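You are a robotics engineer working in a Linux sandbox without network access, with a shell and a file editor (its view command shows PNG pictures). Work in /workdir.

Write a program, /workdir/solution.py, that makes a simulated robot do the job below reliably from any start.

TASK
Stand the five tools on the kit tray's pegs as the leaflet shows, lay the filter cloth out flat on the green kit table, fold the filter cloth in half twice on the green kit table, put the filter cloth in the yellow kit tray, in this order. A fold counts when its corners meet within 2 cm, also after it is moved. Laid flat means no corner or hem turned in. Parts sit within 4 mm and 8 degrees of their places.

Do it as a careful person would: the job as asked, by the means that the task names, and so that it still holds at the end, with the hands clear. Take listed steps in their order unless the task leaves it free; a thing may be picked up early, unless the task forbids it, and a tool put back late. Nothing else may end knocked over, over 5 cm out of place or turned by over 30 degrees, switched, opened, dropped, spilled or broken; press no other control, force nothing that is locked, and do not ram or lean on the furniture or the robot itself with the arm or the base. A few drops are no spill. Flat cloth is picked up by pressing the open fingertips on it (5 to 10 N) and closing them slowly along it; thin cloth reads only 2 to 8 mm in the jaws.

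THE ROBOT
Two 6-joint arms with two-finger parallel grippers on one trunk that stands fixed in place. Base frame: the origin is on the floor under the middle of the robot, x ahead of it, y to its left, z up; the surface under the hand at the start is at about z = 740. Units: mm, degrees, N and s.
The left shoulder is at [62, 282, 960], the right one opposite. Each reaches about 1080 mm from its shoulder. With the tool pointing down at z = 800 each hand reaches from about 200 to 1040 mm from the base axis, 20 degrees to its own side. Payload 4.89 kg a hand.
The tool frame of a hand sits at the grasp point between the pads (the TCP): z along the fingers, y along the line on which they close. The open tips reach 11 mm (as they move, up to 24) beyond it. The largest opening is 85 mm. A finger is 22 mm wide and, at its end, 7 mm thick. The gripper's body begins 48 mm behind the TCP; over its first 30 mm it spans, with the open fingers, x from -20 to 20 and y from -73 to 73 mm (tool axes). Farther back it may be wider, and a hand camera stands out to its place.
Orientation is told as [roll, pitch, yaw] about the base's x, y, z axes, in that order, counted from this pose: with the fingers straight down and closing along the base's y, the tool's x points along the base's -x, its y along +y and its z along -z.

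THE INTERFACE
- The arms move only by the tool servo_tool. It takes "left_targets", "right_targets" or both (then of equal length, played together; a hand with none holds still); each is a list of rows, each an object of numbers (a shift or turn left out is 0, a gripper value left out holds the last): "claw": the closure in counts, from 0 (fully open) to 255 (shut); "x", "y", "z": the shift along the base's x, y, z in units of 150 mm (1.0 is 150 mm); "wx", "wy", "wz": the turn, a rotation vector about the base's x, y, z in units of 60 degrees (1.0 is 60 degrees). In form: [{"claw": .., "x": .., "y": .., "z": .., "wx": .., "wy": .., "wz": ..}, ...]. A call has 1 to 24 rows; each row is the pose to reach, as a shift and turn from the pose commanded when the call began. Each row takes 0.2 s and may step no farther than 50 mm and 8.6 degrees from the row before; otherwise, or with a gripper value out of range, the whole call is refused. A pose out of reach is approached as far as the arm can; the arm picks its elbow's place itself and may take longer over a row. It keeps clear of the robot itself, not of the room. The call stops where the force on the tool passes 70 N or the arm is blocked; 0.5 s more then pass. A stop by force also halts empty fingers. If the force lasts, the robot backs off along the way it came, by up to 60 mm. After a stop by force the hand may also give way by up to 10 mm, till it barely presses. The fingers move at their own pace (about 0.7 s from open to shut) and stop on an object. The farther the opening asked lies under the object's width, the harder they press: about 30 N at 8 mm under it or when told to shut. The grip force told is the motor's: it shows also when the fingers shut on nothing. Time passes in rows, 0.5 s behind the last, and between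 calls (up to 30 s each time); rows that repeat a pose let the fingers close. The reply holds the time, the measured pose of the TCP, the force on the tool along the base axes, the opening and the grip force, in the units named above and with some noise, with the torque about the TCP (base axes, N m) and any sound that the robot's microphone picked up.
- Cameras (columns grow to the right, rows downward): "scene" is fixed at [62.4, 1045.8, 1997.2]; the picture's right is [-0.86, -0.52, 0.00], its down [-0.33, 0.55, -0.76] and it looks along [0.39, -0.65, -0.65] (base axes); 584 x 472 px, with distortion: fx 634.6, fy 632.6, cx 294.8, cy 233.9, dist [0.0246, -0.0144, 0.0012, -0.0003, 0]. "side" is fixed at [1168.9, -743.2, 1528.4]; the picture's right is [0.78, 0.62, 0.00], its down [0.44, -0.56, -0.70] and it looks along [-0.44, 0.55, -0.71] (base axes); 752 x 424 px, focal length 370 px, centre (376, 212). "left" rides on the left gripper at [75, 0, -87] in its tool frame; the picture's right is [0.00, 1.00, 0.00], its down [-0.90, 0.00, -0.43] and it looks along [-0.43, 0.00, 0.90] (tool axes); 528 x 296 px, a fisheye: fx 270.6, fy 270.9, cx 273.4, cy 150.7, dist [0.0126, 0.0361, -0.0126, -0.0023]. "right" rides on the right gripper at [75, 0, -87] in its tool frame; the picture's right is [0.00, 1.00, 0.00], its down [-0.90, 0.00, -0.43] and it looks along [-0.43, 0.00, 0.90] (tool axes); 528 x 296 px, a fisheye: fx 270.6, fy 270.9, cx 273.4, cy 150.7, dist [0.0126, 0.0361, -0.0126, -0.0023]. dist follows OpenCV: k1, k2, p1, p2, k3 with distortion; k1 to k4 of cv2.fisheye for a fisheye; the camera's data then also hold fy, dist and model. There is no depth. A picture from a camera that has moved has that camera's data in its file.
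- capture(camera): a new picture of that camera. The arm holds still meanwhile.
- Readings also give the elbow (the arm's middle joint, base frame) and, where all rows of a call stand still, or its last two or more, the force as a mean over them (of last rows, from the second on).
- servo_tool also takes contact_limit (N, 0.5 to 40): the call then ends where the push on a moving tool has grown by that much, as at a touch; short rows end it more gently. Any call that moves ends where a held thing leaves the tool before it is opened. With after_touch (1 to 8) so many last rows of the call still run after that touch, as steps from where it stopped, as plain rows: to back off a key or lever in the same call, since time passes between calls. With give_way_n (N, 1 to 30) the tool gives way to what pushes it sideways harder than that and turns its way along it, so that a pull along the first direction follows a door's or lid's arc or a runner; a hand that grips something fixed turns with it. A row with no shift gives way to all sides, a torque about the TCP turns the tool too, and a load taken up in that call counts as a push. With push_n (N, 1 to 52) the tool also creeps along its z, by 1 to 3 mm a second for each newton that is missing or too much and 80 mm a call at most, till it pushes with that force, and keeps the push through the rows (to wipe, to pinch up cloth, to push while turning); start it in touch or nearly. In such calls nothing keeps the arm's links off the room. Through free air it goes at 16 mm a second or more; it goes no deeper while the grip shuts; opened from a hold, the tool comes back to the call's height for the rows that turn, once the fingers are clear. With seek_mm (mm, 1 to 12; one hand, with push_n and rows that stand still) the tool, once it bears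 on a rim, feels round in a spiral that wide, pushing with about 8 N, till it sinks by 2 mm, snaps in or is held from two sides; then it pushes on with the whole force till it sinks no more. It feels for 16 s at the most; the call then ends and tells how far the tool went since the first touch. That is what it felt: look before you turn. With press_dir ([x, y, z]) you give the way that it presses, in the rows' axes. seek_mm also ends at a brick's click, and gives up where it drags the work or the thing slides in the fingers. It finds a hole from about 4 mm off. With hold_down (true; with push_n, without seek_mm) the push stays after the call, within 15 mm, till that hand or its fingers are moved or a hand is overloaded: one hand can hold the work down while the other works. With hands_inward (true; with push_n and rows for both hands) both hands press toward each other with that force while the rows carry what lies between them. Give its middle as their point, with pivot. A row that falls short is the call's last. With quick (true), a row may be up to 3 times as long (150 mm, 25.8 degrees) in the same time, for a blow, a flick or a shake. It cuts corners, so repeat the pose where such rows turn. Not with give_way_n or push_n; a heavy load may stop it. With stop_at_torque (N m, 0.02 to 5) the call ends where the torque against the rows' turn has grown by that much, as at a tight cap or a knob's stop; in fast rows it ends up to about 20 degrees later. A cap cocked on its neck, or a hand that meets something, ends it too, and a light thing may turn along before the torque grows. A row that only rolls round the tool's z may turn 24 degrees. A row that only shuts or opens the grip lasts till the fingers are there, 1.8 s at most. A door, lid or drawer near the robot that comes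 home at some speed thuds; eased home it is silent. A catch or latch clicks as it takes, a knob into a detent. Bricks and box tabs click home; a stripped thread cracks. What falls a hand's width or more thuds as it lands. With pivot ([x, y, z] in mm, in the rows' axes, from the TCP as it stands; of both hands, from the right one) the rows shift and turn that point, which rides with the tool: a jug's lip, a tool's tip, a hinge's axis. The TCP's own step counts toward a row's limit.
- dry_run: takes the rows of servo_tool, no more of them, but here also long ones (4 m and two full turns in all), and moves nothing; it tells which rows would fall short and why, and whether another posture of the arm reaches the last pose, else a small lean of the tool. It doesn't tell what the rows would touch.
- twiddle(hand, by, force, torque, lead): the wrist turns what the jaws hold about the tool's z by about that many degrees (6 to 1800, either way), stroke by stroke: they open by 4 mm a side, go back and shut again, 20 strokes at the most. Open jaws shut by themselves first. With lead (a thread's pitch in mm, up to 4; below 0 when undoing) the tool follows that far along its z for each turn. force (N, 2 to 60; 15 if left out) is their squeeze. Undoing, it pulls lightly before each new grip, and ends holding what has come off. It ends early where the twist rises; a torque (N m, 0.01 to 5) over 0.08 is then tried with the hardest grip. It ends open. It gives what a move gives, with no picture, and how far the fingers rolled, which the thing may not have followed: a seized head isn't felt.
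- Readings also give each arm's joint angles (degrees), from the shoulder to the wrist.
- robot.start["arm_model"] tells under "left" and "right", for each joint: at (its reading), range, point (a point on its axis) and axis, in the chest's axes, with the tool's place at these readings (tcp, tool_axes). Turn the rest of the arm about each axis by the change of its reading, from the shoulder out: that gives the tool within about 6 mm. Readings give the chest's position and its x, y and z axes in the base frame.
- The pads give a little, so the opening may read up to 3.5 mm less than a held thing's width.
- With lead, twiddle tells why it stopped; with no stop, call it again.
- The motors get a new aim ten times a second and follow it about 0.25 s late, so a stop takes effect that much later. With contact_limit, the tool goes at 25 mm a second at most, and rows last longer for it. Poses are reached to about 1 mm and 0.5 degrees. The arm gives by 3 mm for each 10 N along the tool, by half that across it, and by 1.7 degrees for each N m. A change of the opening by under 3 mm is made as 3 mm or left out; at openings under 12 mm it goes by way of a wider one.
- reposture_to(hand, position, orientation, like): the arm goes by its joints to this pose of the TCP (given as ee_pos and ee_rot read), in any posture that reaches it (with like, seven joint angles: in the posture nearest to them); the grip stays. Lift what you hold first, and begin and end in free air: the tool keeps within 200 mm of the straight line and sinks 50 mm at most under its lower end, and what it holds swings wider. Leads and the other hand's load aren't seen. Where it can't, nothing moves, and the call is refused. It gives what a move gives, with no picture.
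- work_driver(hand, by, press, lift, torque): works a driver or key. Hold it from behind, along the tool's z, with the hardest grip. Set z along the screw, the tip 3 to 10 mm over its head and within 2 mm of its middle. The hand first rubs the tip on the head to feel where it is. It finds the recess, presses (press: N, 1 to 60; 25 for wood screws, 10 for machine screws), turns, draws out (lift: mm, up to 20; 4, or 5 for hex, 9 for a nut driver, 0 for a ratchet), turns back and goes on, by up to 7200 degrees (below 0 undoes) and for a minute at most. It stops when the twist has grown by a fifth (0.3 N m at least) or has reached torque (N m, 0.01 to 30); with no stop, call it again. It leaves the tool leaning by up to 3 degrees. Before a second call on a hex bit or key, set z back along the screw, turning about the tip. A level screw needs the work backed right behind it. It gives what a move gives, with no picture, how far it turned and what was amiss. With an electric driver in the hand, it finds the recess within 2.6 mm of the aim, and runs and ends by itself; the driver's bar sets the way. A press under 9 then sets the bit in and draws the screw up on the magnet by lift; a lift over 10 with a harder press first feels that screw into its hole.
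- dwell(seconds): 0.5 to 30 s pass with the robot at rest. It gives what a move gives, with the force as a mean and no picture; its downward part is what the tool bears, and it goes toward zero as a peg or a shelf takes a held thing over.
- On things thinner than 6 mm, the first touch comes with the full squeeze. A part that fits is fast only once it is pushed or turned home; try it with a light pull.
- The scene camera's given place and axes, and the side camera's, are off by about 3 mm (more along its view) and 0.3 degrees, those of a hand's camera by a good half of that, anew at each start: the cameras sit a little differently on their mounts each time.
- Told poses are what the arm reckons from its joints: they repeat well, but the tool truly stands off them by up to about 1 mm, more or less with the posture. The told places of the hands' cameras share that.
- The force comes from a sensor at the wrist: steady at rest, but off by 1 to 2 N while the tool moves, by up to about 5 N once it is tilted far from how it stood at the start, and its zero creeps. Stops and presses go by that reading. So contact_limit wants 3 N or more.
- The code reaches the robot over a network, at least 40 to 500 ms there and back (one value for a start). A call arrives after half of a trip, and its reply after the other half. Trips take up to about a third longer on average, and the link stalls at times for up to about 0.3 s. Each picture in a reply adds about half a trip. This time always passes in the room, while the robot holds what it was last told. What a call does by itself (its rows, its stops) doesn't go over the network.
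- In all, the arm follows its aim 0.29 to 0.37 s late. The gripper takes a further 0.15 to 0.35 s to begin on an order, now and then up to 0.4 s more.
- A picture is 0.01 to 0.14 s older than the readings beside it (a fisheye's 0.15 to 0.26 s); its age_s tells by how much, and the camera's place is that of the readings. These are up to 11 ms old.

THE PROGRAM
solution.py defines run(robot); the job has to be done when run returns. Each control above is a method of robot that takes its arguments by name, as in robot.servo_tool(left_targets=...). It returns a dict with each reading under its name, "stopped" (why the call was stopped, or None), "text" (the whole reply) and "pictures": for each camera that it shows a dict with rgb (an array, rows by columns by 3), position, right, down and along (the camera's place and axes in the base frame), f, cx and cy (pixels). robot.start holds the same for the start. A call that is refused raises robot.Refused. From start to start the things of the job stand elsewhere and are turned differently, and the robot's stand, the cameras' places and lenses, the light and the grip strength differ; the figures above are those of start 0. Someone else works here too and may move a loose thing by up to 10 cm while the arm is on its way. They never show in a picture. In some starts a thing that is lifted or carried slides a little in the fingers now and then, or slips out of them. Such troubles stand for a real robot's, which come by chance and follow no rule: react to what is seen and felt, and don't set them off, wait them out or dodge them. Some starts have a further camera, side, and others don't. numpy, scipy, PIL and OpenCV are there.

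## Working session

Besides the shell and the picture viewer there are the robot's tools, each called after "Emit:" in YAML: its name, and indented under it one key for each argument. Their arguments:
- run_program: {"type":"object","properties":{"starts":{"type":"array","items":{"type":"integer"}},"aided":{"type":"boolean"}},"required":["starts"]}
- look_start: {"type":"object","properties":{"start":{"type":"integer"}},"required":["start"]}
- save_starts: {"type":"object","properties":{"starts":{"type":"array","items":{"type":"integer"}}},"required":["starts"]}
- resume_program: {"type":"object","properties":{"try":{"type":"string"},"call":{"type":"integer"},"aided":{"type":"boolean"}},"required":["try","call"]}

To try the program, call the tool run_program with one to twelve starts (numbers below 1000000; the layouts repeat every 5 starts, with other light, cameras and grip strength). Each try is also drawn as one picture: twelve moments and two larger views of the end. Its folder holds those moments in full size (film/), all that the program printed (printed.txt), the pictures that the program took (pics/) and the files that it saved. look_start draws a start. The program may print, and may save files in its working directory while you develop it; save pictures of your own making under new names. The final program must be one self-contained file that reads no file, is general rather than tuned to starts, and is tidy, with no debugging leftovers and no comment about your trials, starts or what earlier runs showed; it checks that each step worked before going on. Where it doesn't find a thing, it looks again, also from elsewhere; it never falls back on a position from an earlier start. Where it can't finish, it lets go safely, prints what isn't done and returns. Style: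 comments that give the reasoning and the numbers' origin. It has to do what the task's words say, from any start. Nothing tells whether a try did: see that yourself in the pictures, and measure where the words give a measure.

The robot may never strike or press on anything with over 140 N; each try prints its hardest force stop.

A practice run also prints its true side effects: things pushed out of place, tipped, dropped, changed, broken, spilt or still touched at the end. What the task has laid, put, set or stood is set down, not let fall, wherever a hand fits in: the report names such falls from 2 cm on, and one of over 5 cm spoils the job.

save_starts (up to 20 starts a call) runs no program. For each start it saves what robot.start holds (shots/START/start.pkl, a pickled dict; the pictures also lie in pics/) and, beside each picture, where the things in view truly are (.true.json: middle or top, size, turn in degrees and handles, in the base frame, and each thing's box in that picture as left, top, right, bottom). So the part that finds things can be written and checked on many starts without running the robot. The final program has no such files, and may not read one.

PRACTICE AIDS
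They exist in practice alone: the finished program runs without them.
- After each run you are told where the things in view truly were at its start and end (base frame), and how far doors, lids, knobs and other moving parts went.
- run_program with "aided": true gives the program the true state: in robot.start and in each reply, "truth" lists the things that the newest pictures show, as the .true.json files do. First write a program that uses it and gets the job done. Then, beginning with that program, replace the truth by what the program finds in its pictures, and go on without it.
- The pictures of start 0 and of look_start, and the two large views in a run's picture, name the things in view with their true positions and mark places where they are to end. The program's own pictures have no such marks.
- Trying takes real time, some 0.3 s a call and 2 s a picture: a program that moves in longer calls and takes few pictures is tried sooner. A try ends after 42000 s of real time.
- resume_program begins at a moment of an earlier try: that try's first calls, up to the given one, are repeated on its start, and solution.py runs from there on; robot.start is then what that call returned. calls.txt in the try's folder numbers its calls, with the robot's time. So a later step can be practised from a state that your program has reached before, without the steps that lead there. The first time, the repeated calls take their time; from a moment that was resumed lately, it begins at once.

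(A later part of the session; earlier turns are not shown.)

```bash
cd /workdir && cat src/40_tools.py
```

```text
# --------------------------------------------------------------------------
# The tools.  Only the right hand reaches the pegs, so the left one sets
# down within its reach those that stand too far to the left.
# --------------------------------------------------------------------------
# Above the 1 to 2 N by which the force reading is off in motion.
TOUCH = 5.0
# A tool may slide down in the fingers by about this much and still be held.
SAG = 15.0
# Both hands reach this spot, and it is well away from the table's edge.
MEETING = np.array([780.0, -70.0])


class ToolWork:
    def __init__(self, bench):
        self.bench = bench
        self.rig = bench.rig
        self.held = None

    def wanted_yaw(self, tool):
        """The leaflet's view from above has the crevice tool's slot along the row, the upholstery tool's across."""
        return self.bench.tray.place[2] + (0.0 if tool.name == "upholstery tool" else 90.0)

    def grip_for(self, hand, tool):
        """The hand's rotation for the best grip on a standing tool; None if it can't reach or has no room.

        A flat tool is taken by its faces, which sets its yaw exactly.  A far one is reached by leaning
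        the hand about the line on which the fingers close, which leaves the pads upright.
        """
        pos = above(tool.place, tool.grip_height + self.bench.floor(tool.place))
        over = pos + (tool.height - tool.grip_height + 34) * UP
        way = self.bench.low_way(tool.place, MEETING, tool)
        farthest = above(max(way, key=lambda spot: dist(spot, arm_base(hand)[:2])), tool.grip_height + 20)
        yaws = outward(hand, pos) + np.arange(-90, 91, 15) if tool.round else tool.place[2] + np.array([0, 180])
        others = self.bench.obstacles(but=tool)
        grips = []
        for yaw, lean in itertools.product(yaws, range(0, 31, 5)):
            rot = facing(yaw, lean)
            if reach_margin(hand, over, rot) < 8 or reach_margin(hand, farthest, rot) < 16:
                continue
            room = clearance(others, *hand_spheres(pos, rot, tool.grip_width + 22))
            if room > (3 if hand == "right" and tool.place[1] > 0 else -3):
                # A leaning hand is wider, which on the way may force the tool up over its neighbours.
                room = min(room, *(clearance(others, *hand_spheres(above(spot, tool.grip_height + 14), rot, tool.grip_width))
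                                   for spot in way[:12]))
                grips.append((min(room, 14.0) - 0.2 * lean - 0.03 * abs(wrap(yaw - self.wanted_yaw(tool))), rot))
        return max(grips, key=lambda grip: grip[0], default=(0, None))[1]

    def free_spot(self, tool, near):
        """A bare place on the table that both hands reach."""
        spots = np.array([(x, y) for x in range(700, 820, 20) for y in range(-180, 61, 20)], float)
        spots = np.array([s for s in spots if all(reach_margin(h, above(s, 190), facing(0)) > 10 for h in HANDS)])
        return spots[np.argmax(np.minimum(self.bench.room(spots, but=tool), 120) - 0.05 * np.linalg.norm(spots - near, axis=1))]

    def holds(self, hand, tool):
        return abs(self.rig.gap(hand) - tool.grip_width) < 0.4 * tool.grip_width and self.rig.squeeze(hand) > 1

    def pick(self, hand, tool):
        """Take a standing tool and lift it clear."""
        rig, bench = self.rig, self.bench
        floor = bench.floor(tool.place)
        for _ in range(3):
            rot = self.grip_for(hand, tool)
            if rot is None:
                raise Beyond(f"the {tool.name} is out of the {hand} hand's reach")
            # From just over the tool it is seen once more, as it may have been moved meanwhile.
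            bench.travel_alone(hand, above(tool.place[:2] - 70 * tool_axes(rot)[:2, 2], floor + tool.height + 32), rot)
            views = [rig.picture(hand)]
            place = tool.fit(views, tool.place, floor=floor)
            if tool.match(views, tool.solid(place, floor)) < 0.5:
                raise Trouble(f"the {tool.name} is no longer where it was")
            moved, tool.place = dist(place[:2], tool.place[:2]), place
            if moved < 10:
                break
        if not tool.round:
            rot = yawed(wrap(tool.place[2] - yaw_of(rot), 180)) * rot
        rig.move(hand, above(tool.place, floor + tool.height + 28), rot, gap=tool.grip_width + 22)
        if rig.move(hand, above(tool.place, floor + tool.grip_height), contact_limit=TOUCH):
            raise Trouble(f"the fingers touched something on the way down to the {tool.name}")
        rig.jaws({hand: tool.opening(tool.grip_width)})
        if not self.holds(hand, tool):
            raise Trouble(f"the fingers missed the {tool.name}")
        self.held = hand

    def foot_in_hand(self, hand, tool, picture):
        """By how much the foot of a held tool has slid along the pads, as a shift on the table."""
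        pos, turned = self.rig.pos(hand), yawed(yaw_of(self.rig.rot(hand)))

        def solid(seat):
            rings = tool.rings @ Rotation.from_euler("y", seat[1], degrees=True).as_matrix().T
            return pos + (rings + [seat[0], 0, -tool.grip_height]) @ turned.as_matrix().T
        seat = climb(lambda s: class_counts(*silhouette(picture, solid(s))) @ tool.weights, [0, 0], [4, 4], 5)
        print(tool.name, "seat", seat, tool.match([picture], solid(seat)))  # DBG
        if abs(seat[1]) > 12 or abs(seat[0]) > 7:
            raise Trouble(f"the {tool.name} hangs askew in the {hand} hand")
        # The picture tells the shift to about 1.5 mm, so a lesser one is no news.
        return turned.apply([seat[0] * (abs(seat[0]) > 2.5), 0, 0])[:2]

    def carry(self, hand, tool, spots, yaw, last=0.0, least=14.0):
        """Take the held tool to some spots in turn and bring the hand to a yaw.

        Its foot stays as low as clears everything, so that it has little way to fall and to roll if it slips.
        """
        rig = self.rig
        start, rot = rig.aim[hand]
        obstacles = self.bench.obstacles(but=tool)
        spots = np.vstack([self.bench.low_way(start, spots[0], tool), *spots[1:]])
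        # The hand turns where there is most room.
        shares = np.r_[0.0, np.clip(self.bench.room(spots[1:], but=tool), 15, 100).cumsum()]
        rots = [yawed(wrap(yaw - yaw_of(rot)) * share / shares[-1]) * rot for share in shares]

        def lowest(spot, rot):
            for foot in np.arange(least, 160.0, 6.0) + self.bench.floor(spot):
                load = tool.solid(np.r_[spot, yaw_of(rot)], foot)[:, ::2].reshape(-1, 3)
                load = np.vstack([load, (load[:12] + above(spot, foot)) / 2])
                hand_room = clearance(obstacles, *hand_spheres(above(spot, foot + tool.grip_height), rot, rig.gap(hand)))
                if min(clearance(obstacles, load - SAG * UP, 0.0), hand_room) > 4:
                    break
            return foot
        feet = np.array([lowest(spot, rot) for spot, rot in zip(spots, rots)])
        feet = ndimage.maximum_filter1d(np.r_[feet[:-1], max(feet[-1], last)], 3)
        feet = (feet - 14.0 * np.abs(np.subtract.outer(range(len(feet)), range(len(feet))))).max(axis=1)
        way = [(above(spot, foot + tool.grip_height), rot) for spot, foot, rot in zip(spots, feet, rots)]
        stopped = rig.follow({hand: [(pos, within_reach(hand, pos, rot)) for pos, rot in way]}, speed=145)
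        if stopped or not self.holds(hand, tool):
            raise Trouble(stopped or f"the {tool.name} has left the {hand} hand")

    def let_go(self, hand, tool):
        """Open by a little only, as neighbours may stand close, and rise clear of the tool."""
        self.held = None
        self.rig.jaws({hand: min(max(self.rig.gap(hand), tool.grip_width) + 10, MAX_GAP)})
        pos = self.rig.aim[hand][0] + (tool.height - tool.grip_height + 45) * UP
        self.rig.move(hand, pos, within_reach(hand, pos, self.rig.aim[hand][1]), speed=150)

    def set_down(self, hand, tool, spot, yaw, **how):
        self.carry(hand, tool, [spot], yaw, **how)
        self.rig.move(hand, above(spot, tool.grip_height - 8), speed=25, contact_limit=TOUCH)
        self.let_go(hand, tool)
        tool.place = np.r_[spot, yaw]

    def pass_over(self, tool):
        """The left hand stands the tool within the right one's reach."""
        self.pick("left", tool)
        yaw = yaw_of(self.rig.aim["left"][1])
        if tool_axes(self.rig.aim["left"][1])[2, 2] < -0.99 and not tool.round:
            yaw += wrap(self.wanted_yaw(tool) - yaw, 180)
        self.set_down("left", tool, self.free_spot(tool, MEETING), yaw)

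    def put_on_peg(self, tool):
        rig, bench = self.rig, self.bench
        self.pick("right", tool)
        yaw, peg = self.wanted_yaw(tool), bench.peg(tool)
        ahead = heading(bench.tray.place[2])
        # With the peg off to one side of the fingers, one picture shows both it and the held tool.
        spots = [peg - 75 * ahead] if tool.name != "upholstery tool" else [peg - 85 * ahead + 10 * left_of(ahead),
                                                                           peg - 85 * ahead - 30 * left_of(ahead),
                                                                           peg - 65 * left_of(ahead)]
        spots[-1] = spots[-1] + 25 * heading(yaw)
        self.carry("right", tool, spots, yaw, last=TRAY_WALL + SAG + 5)
        picture = rig.picture("right")
        aim = peg - self.foot_in_hand("right", tool, picture)
        found = find_peg(picture, peg)
        print(tool.name, "peg", None if found is None else found - peg)  # DBG
        if found is None or dist(found, peg) > 3:
            bench.gauged = False
            raise Trouble("the peg is no longer where it was")
        self.feel_onto_peg(tool, aim)
        doubtful = tool.soft or rig.pos("right")[2] > TABLE_Z + TRAY_FLOOR + tool.grip_height + 2
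        self.let_go("right", tool)
        tool.place = np.r_[peg, yaw]
        if doubtful:
            self.press_home(tool)

    def press_home(self, tool):
        """Push a tool down on its peg with the fingertips, which also tells whether it is seated."""
        rig = self.rig
        gap = max(2 * tool.rings[-1, :, 1].max() - 16, 0.0)
        seated, rot = tips_at(above(tool.place, TRAY_FLOOR + tool.height), facing(tool.place[2]), gap)
        rig.move("right", seated + (PEG_TOP + 3) * UP, rot)
        rig.jaws({"right": gap})
        rig.move("right", seated - 6 * UP, speed=20, contact_limit=2 * TOUCH)
        proud = rig.pos("right")[2] - seated[2]
        print("proud", proud)  # DBG
        rig.shift("right", 25 * UP)
        if proud > 3:
            raise Trouble(f"the {tool.name} sticks on its peg")

    def feel_onto_peg(self, tool, aim):
        """Lower the held tool over its peg, which it fits to little more than 1 mm.

        The tray is loose and would follow a rubbing search.  So if the socket's rim lands on the peg, the
        tool is lifted and put down again a little aside, first along the pads, which don't centre it.
        """
        rig = self.rig
        hover, rot = tool.grip_height + TRAY_WALL + SAG, rig.aim["right"][1]
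        for aside in [(0, 0), (1.6, 0), (-1.6, 0), (0.8, 1.4), (-0.8, -1.4), (0.8, -1.4), (-0.8, 1.4), (3.2, 0), (-3.2, 0)]:
            spot = from_frame(np.r_[aim, yaw_of(rot)], aside)
            stopped = rig.follow({"right": [(above(rig.aim["right"][0], hover), rot), (above(spot, hover), rot)]}, speed=130)
            rig.aim["right"] = (rig.pos("right"), rot)
            gap = rig.gap("right")
            rig.move("right", above(spot, tool.grip_height - 4), speed=20, contact_limit=TOUCH)
            if stopped or not self.holds("right", tool):
                raise Trouble(stopped or f"the {tool.name} has left the right hand")
            hover = rig.pos("right")[2] - TABLE_Z + 3
            print("tap", aside, hover - 3 - tool.grip_height)  # DBG
            # A rubber socket rubs from some 3 mm down the peg, which rounds it and so spreads the jaws.
            sunk = PEG_TOP + tool.grip_height + 3 - hover
            if sunk > 5 or tool.soft and (rig.gap("right") > gap + 1 or sunk > 2 and aside == (0, 0)):
                if tool.soft:
                    rig.move("right", above(spot, tool.grip_height + TRAY_FLOOR), speed=20, contact_limit=4 * TOUCH)
                return
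        raise Trouble(f"the {tool.name} does not go onto its peg")

    # ---- a tool that has fallen over ----

    def plan_raising(self, tool):
        """A grip on a fallen tool's socket and the way to where it is set down: (hand, waypoints, upright).

        The hand leans toward the tool's mouth, so that a quarter turn stands the tool up and leaves the
        hand leaning the other way.  Where no arm can do that, the tool is first laid down at a better place.
        """
        rot, foot = resting(tool.rings, tool.place)
        axis = rot[:, 2]
        socket = foot + 21 * axis + self.bench.floor(tool.place) * UP
        across = unit(np.cross(UP, axis))
        obstacles = self.bench.obstacles(but=tool)
        table = [((self.bench.front + 400, 0, 0), np.array([400.0, 1000.0]), 0.0)]
        spot = self.free_spot(tool, (730, -110))
        raised = Rotation.from_rotvec(-across * np.arccos(axis[2]))
        plans = []
        for hand, lean, side, roll in itertools.product(HANDS, (45, 35, 25, 0, -25, -45), (1, -1), (0, 15, -15)):
            along = Rotation.from_rotvec(across * (90 + lean), degrees=True).apply(axis)
            axes = np.array([np.cross(side * across, along), side * across, along]).T
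            grip = Rotation.from_rotvec(axis * roll, degrees=True) * Rotation.from_matrix(axes @ TOOL_AXES)
            # The socket's middle lies 9 mm up the pads, which keeps the tips off the table.
            pos = socket - (14 + 0.3 * abs(roll)) * tool_axes(grip)[:, 2]
            lifted = pos + 60 * UP
            room = clearance(obstacles, *hand_spheres(pos, grip, 54))
            if min(reach_margin(hand, p, grip) for p in (pos, lifted)) < 4 or room < -4:
                continue
            for upright, yaw, high in itertools.product((True, False), range(-180, 180, 20), (0, 130)):
                turn = yawed(yaw) * (raised if upright else Rotation.identity())
                if (lean < 25 or roll) if upright else abs(wrap(bearing(turn.apply(axis)) - 180)) > 100:
                    continue
                end = above(spot, 21 if upright else 19) + turn.apply(pos - socket)
                cost = (300 * (not upright) + abs(lean - 45 * upright) + 3 * abs(roll) + 0.2 * abs(yaw) - 10 * min(room, 6)
                        + 0.1 * np.degrees(grip.magnitude()) + high)
                plans.append((cost, hand, [(pos, grip), (lifted + high * UP, grip),
                                           (np.r_[end[:2], lifted[2] + high], turn * grip), (end, turn * grip)], upright))
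        for _, hand, way, upright in sorted(plans, key=lambda plan: plan[0]):
            load = way[0][1].inv().apply(socket + np.outer([0, 0.5, 1], (tool.height - 21) * axis) - way[0][0])
            if reach_margin(hand, *way[-1]) > 4 and all(
                    reach_margin(hand, pos, rot) > 4 and clearance(obstacles + table, *hand_spheres(pos, rot, 50)) > 0
                    and clearance(obstacles, pos + rot.apply(load), 20.0) > 5 for pos, rot in poses_along(way[1:])):
                return hand, way, upright
        raise Beyond(f"the fallen {tool.name} is out of reach")

    def raise_fallen(self, tool):
        rig, bench = self.rig, self.bench
        middle = from_frame(tool.place, [0.4 * tool.height, 0])
        hand = min(HANDS, key=lambda h: dist(middle, arm_base(h)[:2]))
        views = []
        for aside in (-70, 70):
            pos = above(middle + [0, aside], 170)
            bench.travel_alone(hand, pos, within_reach(hand, pos, facing(0)))
            views.append(rig.picture(hand))
        tool.place = None
        tool.place = bench.find_tool(tool, views)
        if tool.place is None or len(tool.place) == 3:
            return
        hand, (grip, lifted, over, end), upright = self.plan_raising(tool)
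        bench.travel_alone(hand, *lifted, gap=54)
        rig.move(hand, grip[0] + 32 * UP)
        if rig.move(hand, *grip, contact_limit=TOUCH) and dist(rig.pos(hand), grip[0]) > 6:
            raise Trouble(f"the fingers touched something on the way down to the fallen {tool.name}")
        rig.jaws({hand: 0.0})
        if not (18 if tool.soft else 28) < rig.gap(hand) < 48:
            raise Trouble(f"the fingers missed the fallen {tool.name}")
        stopped = rig.follow({hand: [lifted, over, (end[0] + 18 * UP, end[1])]}, speed=140)
        if stopped:
            raise Trouble(stopped)
        rig.move(hand, end[0] - 12 * UP, speed=25, contact_limit=TOUCH)
        self.withdraw(hand, 60.0)
        bench.survey(1)

    def withdraw(self, hand, gap):
        """Open the fingers, draw them back along their length and rise."""
        self.rig.jaws({hand: min(gap, MAX_GAP)})
        pos, rot = self.rig.aim[hand]
        back = pos - 50 * tool_axes(rot)[:, 2] + 10 * UP
        self.rig.follow({hand: [(p, within_reach(hand, p, rot)) for p, _ in
                                poses_along([(pos, rot), (back, rot), (above(back, max(back[2] - TABLE_Z, 170)), rot)])]})

    # ---- the whole step ----

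    def misplaced(self):
        """Look at the row from two sides; gives the tools that are not seen on their pegs as wanted."""
        bench, views = self.bench, []
        for aside in (-60, 60):
            pos = above(from_frame(bench.tray.place, (75, aside)), 200)
            bench.travel_alone("right", pos, within_reach("right", pos, facing(bench.tray.place[2])))
            views.append(self.rig.picture("right"))
        wanted = np.array([np.r_[bench.peg(tool), self.wanted_yaw(tool)] for tool in bench.tools])
        places = np.array([tool.fit(views, guess, step=4.0, floor=TRAY_FLOOR) for tool, guess in zip(bench.tools, wanted)])
        # What all tools are off by in common is the tray's shift, or the camera's.
        offs = places - wanted - np.median(places - wanted, axis=0)
        print("offs", offs.round(1).tolist(), [round(t.match(views, t.solid(p, TRAY_FLOOR)), 2) for t, p in zip(bench.tools, places)])  # DBG
        return [tool for tool, place, off in zip(bench.tools, places, offs)
                if tool.match(views, tool.solid(place, TRAY_FLOOR)) < 0.35 or np.hypot(*off[:2]) > 6 or abs(off[2]) > 9]

    def recover(self, tool):
        """Set down what a hand still holds, to take it anew; else free the hands and look at everything."""
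        rig, hand = self.rig, self.held
        if hand is not None and self.holds(hand, tool):
            return self.set_down(hand, tool, self.free_spot(tool, MEETING), yaw_of(rig.aim[hand][1]), least=SAG + 7)
        self.held = None
        for hand in HANDS:
            if rig.pos(hand)[2] < TABLE_Z + 160:
                self.withdraw(hand, rig.gap(hand) + 12)
        self.bench.survey()

    def stand(self, tool):
        """Work on a tool until it is on its peg, or can't be found or reached."""
        troubled, in_vain = False, 0
        for _ in range(24):
            try:
                if troubled:
                    self.recover(tool)
                troubled = False
                if tool.place is None:
                    self.bench.survey(len(LOOKOUTS))
                    if tool.place is None:
                        raise Beyond(f"the {tool.name} is not in sight")
                elif not self.bench.gauged:
                    self.bench.gauge_tray()
                elif len(tool.place) > 3:
                    self.raise_fallen(tool)
                elif self.grip_for("right", tool) is None:
                    self.pass_over(tool)
                else:
                    return self.put_on_peg(tool)
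            except Trouble as trouble:
                print(f"{tool.name}: {trouble}")
                troubled = True
                in_vain += isinstance(trouble, Beyond)
                if in_vain == 2:
                    break
        self.recover(tool)

    def stand_all(self):
        """Stand the tools on their pegs in the leaflet's order; gives those with which that failed."""
        todo = self.bench.tools
        for again in (False, True):
            if again:
                self.bench.survey()
            for tool in todo:
                self.stand(tool)
            todo = self.misplaced()
            if not todo:
                break
        return todo
```

```bash
cd /workdir && cat src/45_outline.py src/50_cloth.py
```

```text
# --------------------------------------------------------------------------
# Seeing the cloth.  Its folds hardly show, so all is read from its outline.
# --------------------------------------------------------------------------
# The filter cloth's sides, as measured when it lies flat.
LONG, SHORT = 352.0, 293.0
CELL = 2.0
CELLS = np.stack(np.meshgrid(np.arange(540, 1140, CELL), np.arange(-760, 560, CELL), indexing="ij"), -1)
# A jutting point of the outline: where, which way, and by how many square mm it is off a right-angled corner.
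Tip = collections.namedtuple("Tip", "point way flaw")
# A turned-in corner takes away some 300 square mm at least; a wavy hem makes up to 130.
CLEAN = 150.0
# The two hands need this much room to work side by side.
NARROWEST = 190.0


def inside_box(box, points):
    """How deep points lie in a rectangle (x, y, yaw, length, width)."""
    return -box_distance(box[:3], box[3:] / 2, points)


class Outline:
    """The patch of the table that the cloth covers; `near` tells it from the leaflet, which is as pale."""

    def __init__(self, bench, pictures, near, height=1.0):
        seen = np.array([picture.sample(picture.classes, level(CELLS, height)) for picture in pictures])
        pale, other = (np.isin(seen, colours).sum(axis=0) for colours in ([BEIGE, GREY], [BLUE, YELLOW]))
        bare = (seen == GREEN).any(axis=0) | (other >= np.maximum(pale, 1))
        rows, columns = np.moveaxis(np.round((CELLS - GRID[0, 0]) / GRID_STEP).astype(int), -1, 0)
        on_table = bench.top[rows, columns] & (CELLS[..., 0] > bench.front + RIM + 2)
        labels, count = ndimage.label(ndimage.binary_opening((pale > 0) & ~bare & on_table, np.ones((4, 4))))
        patches = [i for i, size in enumerate(np.bincount(labels.ravel())) if i and size * CELL ** 2 > 3000]
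        if not patches:
            raise Trouble("the cloth is not in sight")
        self.mask = labels == min(patches, key=lambda i: np.linalg.norm(CELLS[labels == i] - near, axis=1).min())
        self.mask = ndimage.binary_fill_holes(ndimage.binary_dilation(self.mask, iterations=2) & (pale > 0) & ~bare & on_table)
        self.cells = CELLS[self.mask]
        self.middle = self.cells.mean(axis=0)
        # 1 for cloth, -1 for none, 0 where no picture tells.
        self.votes = np.where(self.mask, 1.0, -1.0 * bare)

    def _fit(self, inside, window, start, steps):
        """Fit a shape, given by how deep points lie inside it; gives its numbers and the area that it gets wrong."""
        near = window & (self.votes != 0)
        points, votes = CELLS[near], self.votes[near]

        def cover(numbers):
            return np.clip(0.5 + inside(numbers, points) / CELL, 0, 1)
        best = climb(lambda numbers: cover(numbers) @ votes, start, steps, 5)
        return best, np.abs(cover(best) - (votes > 0)).sum() * CELL ** 2

    def corner(self, point, way, steps=(4, 4, 8)):
        """The right-angled corner that fits best near a guess."""
        def inside(tip, points):
            return ((tip[:2] - points) @ np.array([heading(tip[2] - 45), heading(tip[2] + 45)]).T).min(axis=-1)
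        tip, flaw = self._fit(inside, box_distance(point - 14 * heading(way), 38.0, CELLS) < 0, [*point, way], steps)
        # A tip that is cut off is the plainest sign of a turned-in corner, so it counts twice.
        return Tip(tip[:2], tip[2], flaw + np.linalg.norm(self.cells - tip[:2], axis=1).min() ** 2)

    def tips(self):
        """The places where cloth fills the least of a circle about the outline."""
        contours, _ = cv2.findContours(self.mask.astype(np.uint8), cv2.RETR_EXTERNAL, cv2.CHAIN_APPROX_NONE)
        columns, rows = max(contours, key=len)[:, 0].T
        disc = cv2.getStructuringElement(cv2.MORPH_ELLIPSE, (31, 31)).astype(np.float32)
        filled = cv2.filter2D((self.votes >= 0).astype(np.float32), -1, disc / disc.sum())[rows, columns]
        filled = np.minimum(filled, 0.05 + cv2.filter2D(self.mask.astype(np.float32), -1, disc / disc.sum())[rows, columns])
        jutting = (filled == ndimage.minimum_filter1d(filled, 31, mode="wrap")) & (filled < 0.43)
        tips = []
        for point in CELLS[rows[jutting], columns[jutting]]:
            if all(dist(point, tip.point) > 20 for tip in tips):
                behind = self.cells[np.linalg.norm(self.cells - point, axis=1) < 40].mean(axis=0)
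                tips.append(self.corner(point, bearing(point - behind)))
        return tips

    def rectangle(self):
        """The nearest rectangle: its place, with the yaw of its longer side, its sides, and its four corners."""
        middle, sides, yaw = cv2.minAreaRect(self.cells.astype(np.float32))
        found, _ = self._fit(inside_box, box_distance(middle, 0.75 * max(sides), CELLS) < 0,
                             [*middle, yaw + 90 * (sides[1] > sides[0]), max(sides), min(sides)], [2, 2, 1, 4, 4])
        return found[:3], found[3:], self._corners_of(found, [(1, 1), (-1, 1), (-1, -1), (1, -1)])

    def _corners_of(self, box, signs):
        """A clean corner is fitted for itself; a turned-in one is put where the box has it."""
        guesses = [(from_frame(box, sign * box[3:] / 2), box[2] + bearing(sign)) for sign in signs]
        return [tip if tip.flaw < 1.5 * CLEAN and dist(tip.point, guess[0]) < 14 else self.corner(*guess, steps=(0, 0, 0))
                for guess, tip in zip(guesses, itertools.starmap(self.corner, guesses))]

    def sides(self):
        """The long straight stretches: their first and last corner and their flaw; the cloth lies to their left."""
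        depth, seen = 60.0, []
        for first, last in itertools.permutations(self.tips, 2):
            span = last.point - first.point
            middle = (first.point + last.point) / 2 + depth / 2 * left_of(unit(span))
            strip = np.r_[middle, bearing(span), np.linalg.norm(span), depth]
            if strip[3] < NARROWEST or self.mask[inside_box(strip, CELLS) > 0].mean() < 0.75:
                continue
            window = box_distance(np.r_[from_frame(strip, (0, -35)), strip[2]], strip[3:] / 2 + (60, 20), CELLS) < 0
            strip, flaw = self._fit(inside_box, window, strip, [4, 4, 2, 8, 0])
            if flaw < 2200 and NARROWEST < strip[3] < LONG + 12 and all(dist(strip[:2], other) > 40 for other in seen):
                seen.append(strip[:2])
                yield *self._corners_of(strip, [(-1, -1), (1, -1)]), flaw

    def notches(self):
        """Where nearly open cloth falls short of its full size: the points of that, the ways out and the depths."""
        place, _, corners = self.rectangle()
        border = [tip.point for tip in corners if tip.flaw > CLEAN]
        border += [from_frame(place, np.multiply(point, (LONG, SHORT)) / 2)
                   for along in (-0.8, 0.0, 0.8) for end in (-1, 1) for point in ((along, end), (end, along))]
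        for point in border:
            apart = np.linalg.norm(self.cells - point, axis=1)
            if apart.min() > (5 if any(point is tip.point for tip in corners) else 8):
                yield point, bearing(point - self.cells[apart < apart.min() + 10].mean(axis=0)), apart.min()

# --------------------------------------------------------------------------
# Handling cloth: pinching it up, leading it through the air and laying it down.
# --------------------------------------------------------------------------
# A pinch draws this much cloth up into a ridge.  Its outer finger stands just inside the hem, 8 mm, since a
# finger that comes from outside rides over the cloth; and half its width and 5 mm from the side.
SPAN, HEM, INSET = 40.0, 48.0, 16.0
# A layer of cloth reads 1.2 mm in the jaws, four of them 3.2 mm or more.
ONE_LAYER, TWO_LAYERS, FOUR_LAYERS = 0.7, 1.4, 3.0
# At the table's edge the tips come this near to it, and draw back by this much as they close.
EDGE_GAP, EDGE_RETREAT = 5.0, 4.0
# The wrist's end stop lets the hands lean by 70 degrees there; the opening clears a fold's loop, 25 mm high.
EDGE_LEAN, EDGE_OPENING = 60.0, 66.0


def reaching(hand, point, rot, gap=0.0):
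    """As tips_at, with the hand leaned outward by as much as the reach asks."""
    axis = np.r_[-left_of(heading(outward(hand, point))), 0.0]
    for lean in range(0, 70, 2):
        pose = tips_at(point, Rotation.from_rotvec(axis * lean, degrees=True) * rot, gap)
        if reach_margin(hand, *pose) > 8:
            return pose
    raise Beyond(f"the {hand} hand does not reach that far")


class ClothHands:
    def __init__(self, bench):
        self.bench = bench
        self.rig = bench.rig
        # For each hand that holds cloth: the point between its fingertips, and its rotation.
        self.held = {}
        # Whether the finger next to the cloth's edge is the one on the tool's +y (1) or -y (-1).
        self.outer = {}

    def plan_grips(self, wishes, span=SPAN):
        """Cost and rotations of the best way to pinch at {hand: (spot, outer finger's bearing, turn to come)}.

        The hands lean only about the line on which the fingers close, so that both tips bear on the cloth.
        """
        obstacles = self.bench.obstacles()
        middle = above(np.mean([spot for spot, _, _ in wishes.values()], axis=0), 0)
        options = []
        for hand, (spot, way, turn) in wishes.items():
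            options.append([])
            for yaw, lean in itertools.product((way - 90, way + 90), range(-36, 37, 4)):
                pos, rot = tips_at(above(spot + span / 2 * heading(way), 0), facing(yaw, lean), span)
                roll = wrap(yaw - outward(hand, spot) - 10 * SIDE[hand])
                roll = max(abs(roll), abs(roll + turn))
                room = clearance(obstacles, *hand_spheres(pos, rot, span))
                # In the end the camera had better stand out to the left, away from the tools.
                cost = abs(lean) + 0.05 * roll + 200 * (roll > 150) + 5 * max(10 - room, 0) + 15 * (wrap(yaw + turn) > 0)
                if room > -3 and reach_margin(hand, pos + 50 * UP, rot) > 6:
                    turns = [yawed(share * turn) for share in (0.0, 0.2, 0.5, 1.0)]
                    options[-1].append((cost, rot, [(middle + turned.apply(pos - middle), turned * rot) for turned in turns]))
        for choice in sorted(itertools.product(*options), key=lambda choice: sum(grip[0] for grip in choice))[:500]:
            if len(choice) == 1 or all(arms_apart(*poses) > 16 for poses in zip(choice[0][2], choice[1][2])):
                return sum(grip[0] for grip in choice), {hand: grip[1] for hand, grip in zip(wishes, choice)}
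        return np.inf, None

    def pinch(self, spots, rots, ways=None, span=SPAN, push=7.0, least=ONE_LAYER):
        """Press open fingertips on the cloth and close them on the spots.

        With `ways`, the outer fingers' bearings, the inner fingers stand still and only the hem is drawn in.
        """
        def pose(hand, height, gap):
            back = 0.0 if ways is None else gap / 2 * heading(ways[hand])
            return tips_at(above(spots[hand] + back, height + self.bench.floor(spots[hand])), rots[hand], span)
        stopped = self.rig.follow({hand: [pose(hand, 45, span), pose(hand, 7, span)] for hand in spots}, gap=span)
        if stopped:
            raise Trouble(stopped)
        gaps = [span, span, *np.linspace(span, 0, 6 if ways is None else 7)[1:]]
        # The fingers lag the arm by about a row.
        rows = list(zip([span] + gaps, gaps + [0.0] * (ways is not None)))
        stopped = self.rig.play({hand: [(*pose(hand, 7, before), gap) for before, gap in rows] for hand in spots},
                                push_n=push, press_dir=[0, 0, -1])
        for hand, spot in spots.items():
            self.held[hand] = (above(spot, 3 + self.bench.floor(spot)), rots[hand])
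            self.outer[hand] = 1.0 if ways is None else np.sign(tool_axes(rots[hand])[:2, 1] @ heading(ways[hand]))
        if stopped or min(map(self.rig.gap, spots)) < least:
            raise Trouble(stopped or "the pinch has missed the cloth")

    def take_edge(self, spots, rots, least):
        """Take cloth that droops over the table's edge by its faces: the lower finger lifts it, the upper comes down on it.

        `rots` are the hands' rotations before they lean, with the fingers closing across the edge.
        """
        rig = self.rig
        leaning = {hand: facing(0, EDGE_LEAN) * rot for hand, rot in rots.items()}

        def pose(hand, back, height, gap=EDGE_OPENING):
            """By where the lower fingertip is."""
            _, across, along = tool_axes(leaning[hand]).T
            tip = above(spots[hand] - (back, 0), height)
            return tip + gap / 2 * np.sign(across[2]) * across - tip_reach(gap) * along, leaning[hand]
        ways = {hand: [(above(spot - (75, 0), 130), rots[hand]), pose(hand, 50, -26)] for hand, spot in spots.items()}
        self.bench.travel({hand: way[0] for hand, way in ways.items()}, EDGE_OPENING)
        # The lower finger draws back a little as it rises, as the cloth's edge does; else it would ruck up the lowest layer.
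        shares = np.clip(np.arange(-1, 17) / 15, 0, 1)
        stopped = (rig.follow(ways)
                   or rig.follow({hand: [pose(hand, 0, -26)] for hand in spots}, speed=90)
                   or rig.play({hand: [(*pose(hand, EDGE_RETREAT * before, 29 * before - 26, EDGE_OPENING * (1 - before)), EDGE_OPENING * (1 - share))
                                       for before, share in zip(shares, shares[1:])] for hand in spots}))
        if stopped or min(map(rig.gap, spots)) < least:
            rig.jaws({hand: 40.0 for hand in spots})
            rig.follow({hand: way[::-1] for hand, way in ways.items()})
            raise Trouble(stopped or "the fingers have missed the cloth at the table's edge")
        self.held = {hand: (above(spot - (EDGE_RETREAT, 0), -3), leaning[hand]) for hand, spot in spots.items()}

    def middle(self):
        return np.mean([point[:2] for point, _ in self.held.values()], axis=0)

    def station(self, middle, height, across=None, rots=None):
        """The holding hands about a middle, as far apart as they are; `across` is the bearing from right to left."""
        half = np.zeros(2) if len(self.held) == 1 else (self.held["left"][0] - self.held["right"][0])[:2] / 2
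        half = half if across is None else np.linalg.norm(half) * heading(across)
        return {hand: (above(middle + SIDE[hand] * half, height), (rots or {}).get(hand, rot))
                for hand, (_, rot) in self.held.items()}

    def lead(self, *stations, speed=200.0):
        """Take the cloth through some stations; two hands swing round each other and so keep it taut."""
        paths = {hand: [] for hand in self.held}
        for goal in stations:
            first, last = (np.array([station[hand][0] for hand in paths]) for station in (self.held, goal))
            turn = max(np.degrees((goal[hand][1] * self.held[hand][1].inv()).magnitude()) for hand in paths)
            count = 1 + int(max(np.linalg.norm(last - first, axis=1).max() / (0.2 * speed), turn / 7.5))
            for share in np.arange(1, count + 1) / count:
                points = first + (last - first) * share
                if len(paths) == 2:
                    width = dist(*first) + (dist(*last) - dist(*first)) * share
                    points = points.mean(axis=0) + (points - points.mean(axis=0)) * width / dist(*points)
                for hand, point in zip(paths, points):
                    paths[hand].append(reaching(hand, point, between(self.held[hand], goal[hand], share)[1]))
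            self.held = dict(goal)
        stopped = self.rig.follow(paths, speed=245, gap=0.0)
        if stopped or min(map(self.rig.gap, paths)) < ONE_LAYER:
            raise Trouble(stopped or "the cloth has slipped from the fingers")

    def width(self):
        return dist(self.held["left"][0], self.held["right"][0])

    def stretch(self, most):
        """Draw the hands apart until the cloth pulls back."""
        across = unit(self.held["left"][0] - self.held["right"][0])
        before, step = dist(*map(self.rig.pos, HANDS)), (most - self.width()) / 2 * across
        self.rig.follow({hand: [(self.rig.aim[hand][0] + SIDE[hand] * step, self.rig.aim[hand][1])] for hand in HANDS},
                        speed=20, contact_limit=3.5)
        # The stop comes a little late, by some 3 mm for each hand.
        gained = (dist(*map(self.rig.pos, HANDS)) - before) / 2 - 3
        self.held = {hand: (point + SIDE[hand] * gained * across, rot) for hand, (point, rot) in self.held.items()}

    def touch_down(self, way, end, hanging, rots=None, low=10.0, flatter=1.0):
        """Lay hanging cloth out toward a bearing.

        The hands go ahead faster than they sink, which sweeps the lower edge back before it can tuck under.
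        """
        steps = ((hanging + 52, hanging + 25), (hanging - 8, hanging - 14), (24, low + 13), (0, low))
        stations = [self.station(end - flatter * back * heading(way), height, rots=rots) for back, height in steps]
        height = max(min(hanging + 30, 330), *(point[2] - TABLE_Z for point, _ in self.held.values()))
        self.lead(self.station(self.middle(), height), stations[0])
        self.lead(*stations[1:], speed=170)

    def rise(self, hands, by=55.0):
        for hand in hands:
            self.held.pop(hand, None)
        poses = {hand: (self.rig.aim[hand][0] + by * UP, self.rig.aim[hand][1]) for hand in hands}
        self.rig.follow({hand: [(pos, within_reach(hand, pos, rot))] for hand, (pos, rot) in poses.items()})

    def release(self, *hands):
        self.rig.jaws({hand: 55.0 for hand in hands})
        self.rise(hands, 70.0)

    def unpinch(self, span=SPAN + 4):
        """Undo a pinch: the fingers open while they press, and so smooth the ridge out."""
        gaps = [None, None, *np.linspace(0, span, 1 + int(span / 7))[1:], span]
        rows = {}
        for hand in self.held:
            pos, rot = self.rig.aim[hand]
            out = np.r_[unit(self.outer[hand] * tool_axes(rot)[:2, 1]), 0.0]
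            rows[hand] = [(pos + out * (before or 0.0) / 2, rot, gap) for before, gap in zip([0.0] + gaps, gaps)]
        self.rig.play(rows, push_n=5.0, press_dir=[0, 0, -1])
        self.rise(list(rows))

    def wipe(self, hand, spot, way, rot, length):
        """One finger holds the cloth down while the other strokes outward and turns back what lies in its way."""
        self.bench.travel_alone(hand, *tips_at(above(spot, 6), rot), gap=0.0)
        self.held[hand], self.outer[hand] = (above(spot, 3), rot), np.sign(tool_axes(rot)[:2, 1] @ heading(way))
        self.unpinch(length)

    def sweep_off(self, way):
        """Let go of a fold; the rear finger pushes it over, so that it falls ahead and not back on the cloth."""
        self.rig.jaws({hand: 22.0 for hand in self.held})
        ahead = np.r_[42 * heading(way), 3.0]
        self.rig.follow({hand: [reaching(hand, point + ahead + rise * UP, rot) for rise in (0, 45)]
                         for hand, (point, rot) in self.held.items()}, speed=150)
        self.held = {}

    def slide(self, spots, by, rots, gap=0.0, turn=0.0):
        """Press fingertips on the cloth, draw it over the table and turn it about their middle."""
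        middle = np.mean(list(spots.values()), axis=0)
        shares = np.r_[0.0, 0.0, np.linspace(0, 1, 2 + min(int(max(np.linalg.norm(by) / 12, abs(turn) / 4)), 19)), 1.0]
        rows = {}
        for hand, spot in spots.items():
            turns = [yawed(share * turn) for share in shares]
            points = [above(middle + share * by, 10) + turned.apply([*(spot - middle), 0]) for share, turned in zip(shares, turns)]
            # The hand leans throughout by as much as the farthest point asks.
            far, turned = max(zip(points, turns), key=lambda pair: dist(pair[0], arm_base(hand)))
            rot = turned.inv() * reaching(hand, far + 40 * UP, turned * rots[hand])[1]
            rows[hand] = [(*tips_at(point, turned * rot, gap), None) for point, turned in zip(points, turns)]
        self.bench.travel({hand: poses[0][:2] for hand, poses in rows.items()}, gap)
        self.rig.play(rows, push_n=5.0, press_dir=[0, 0, -1])
        self.rise(list(rows))
```

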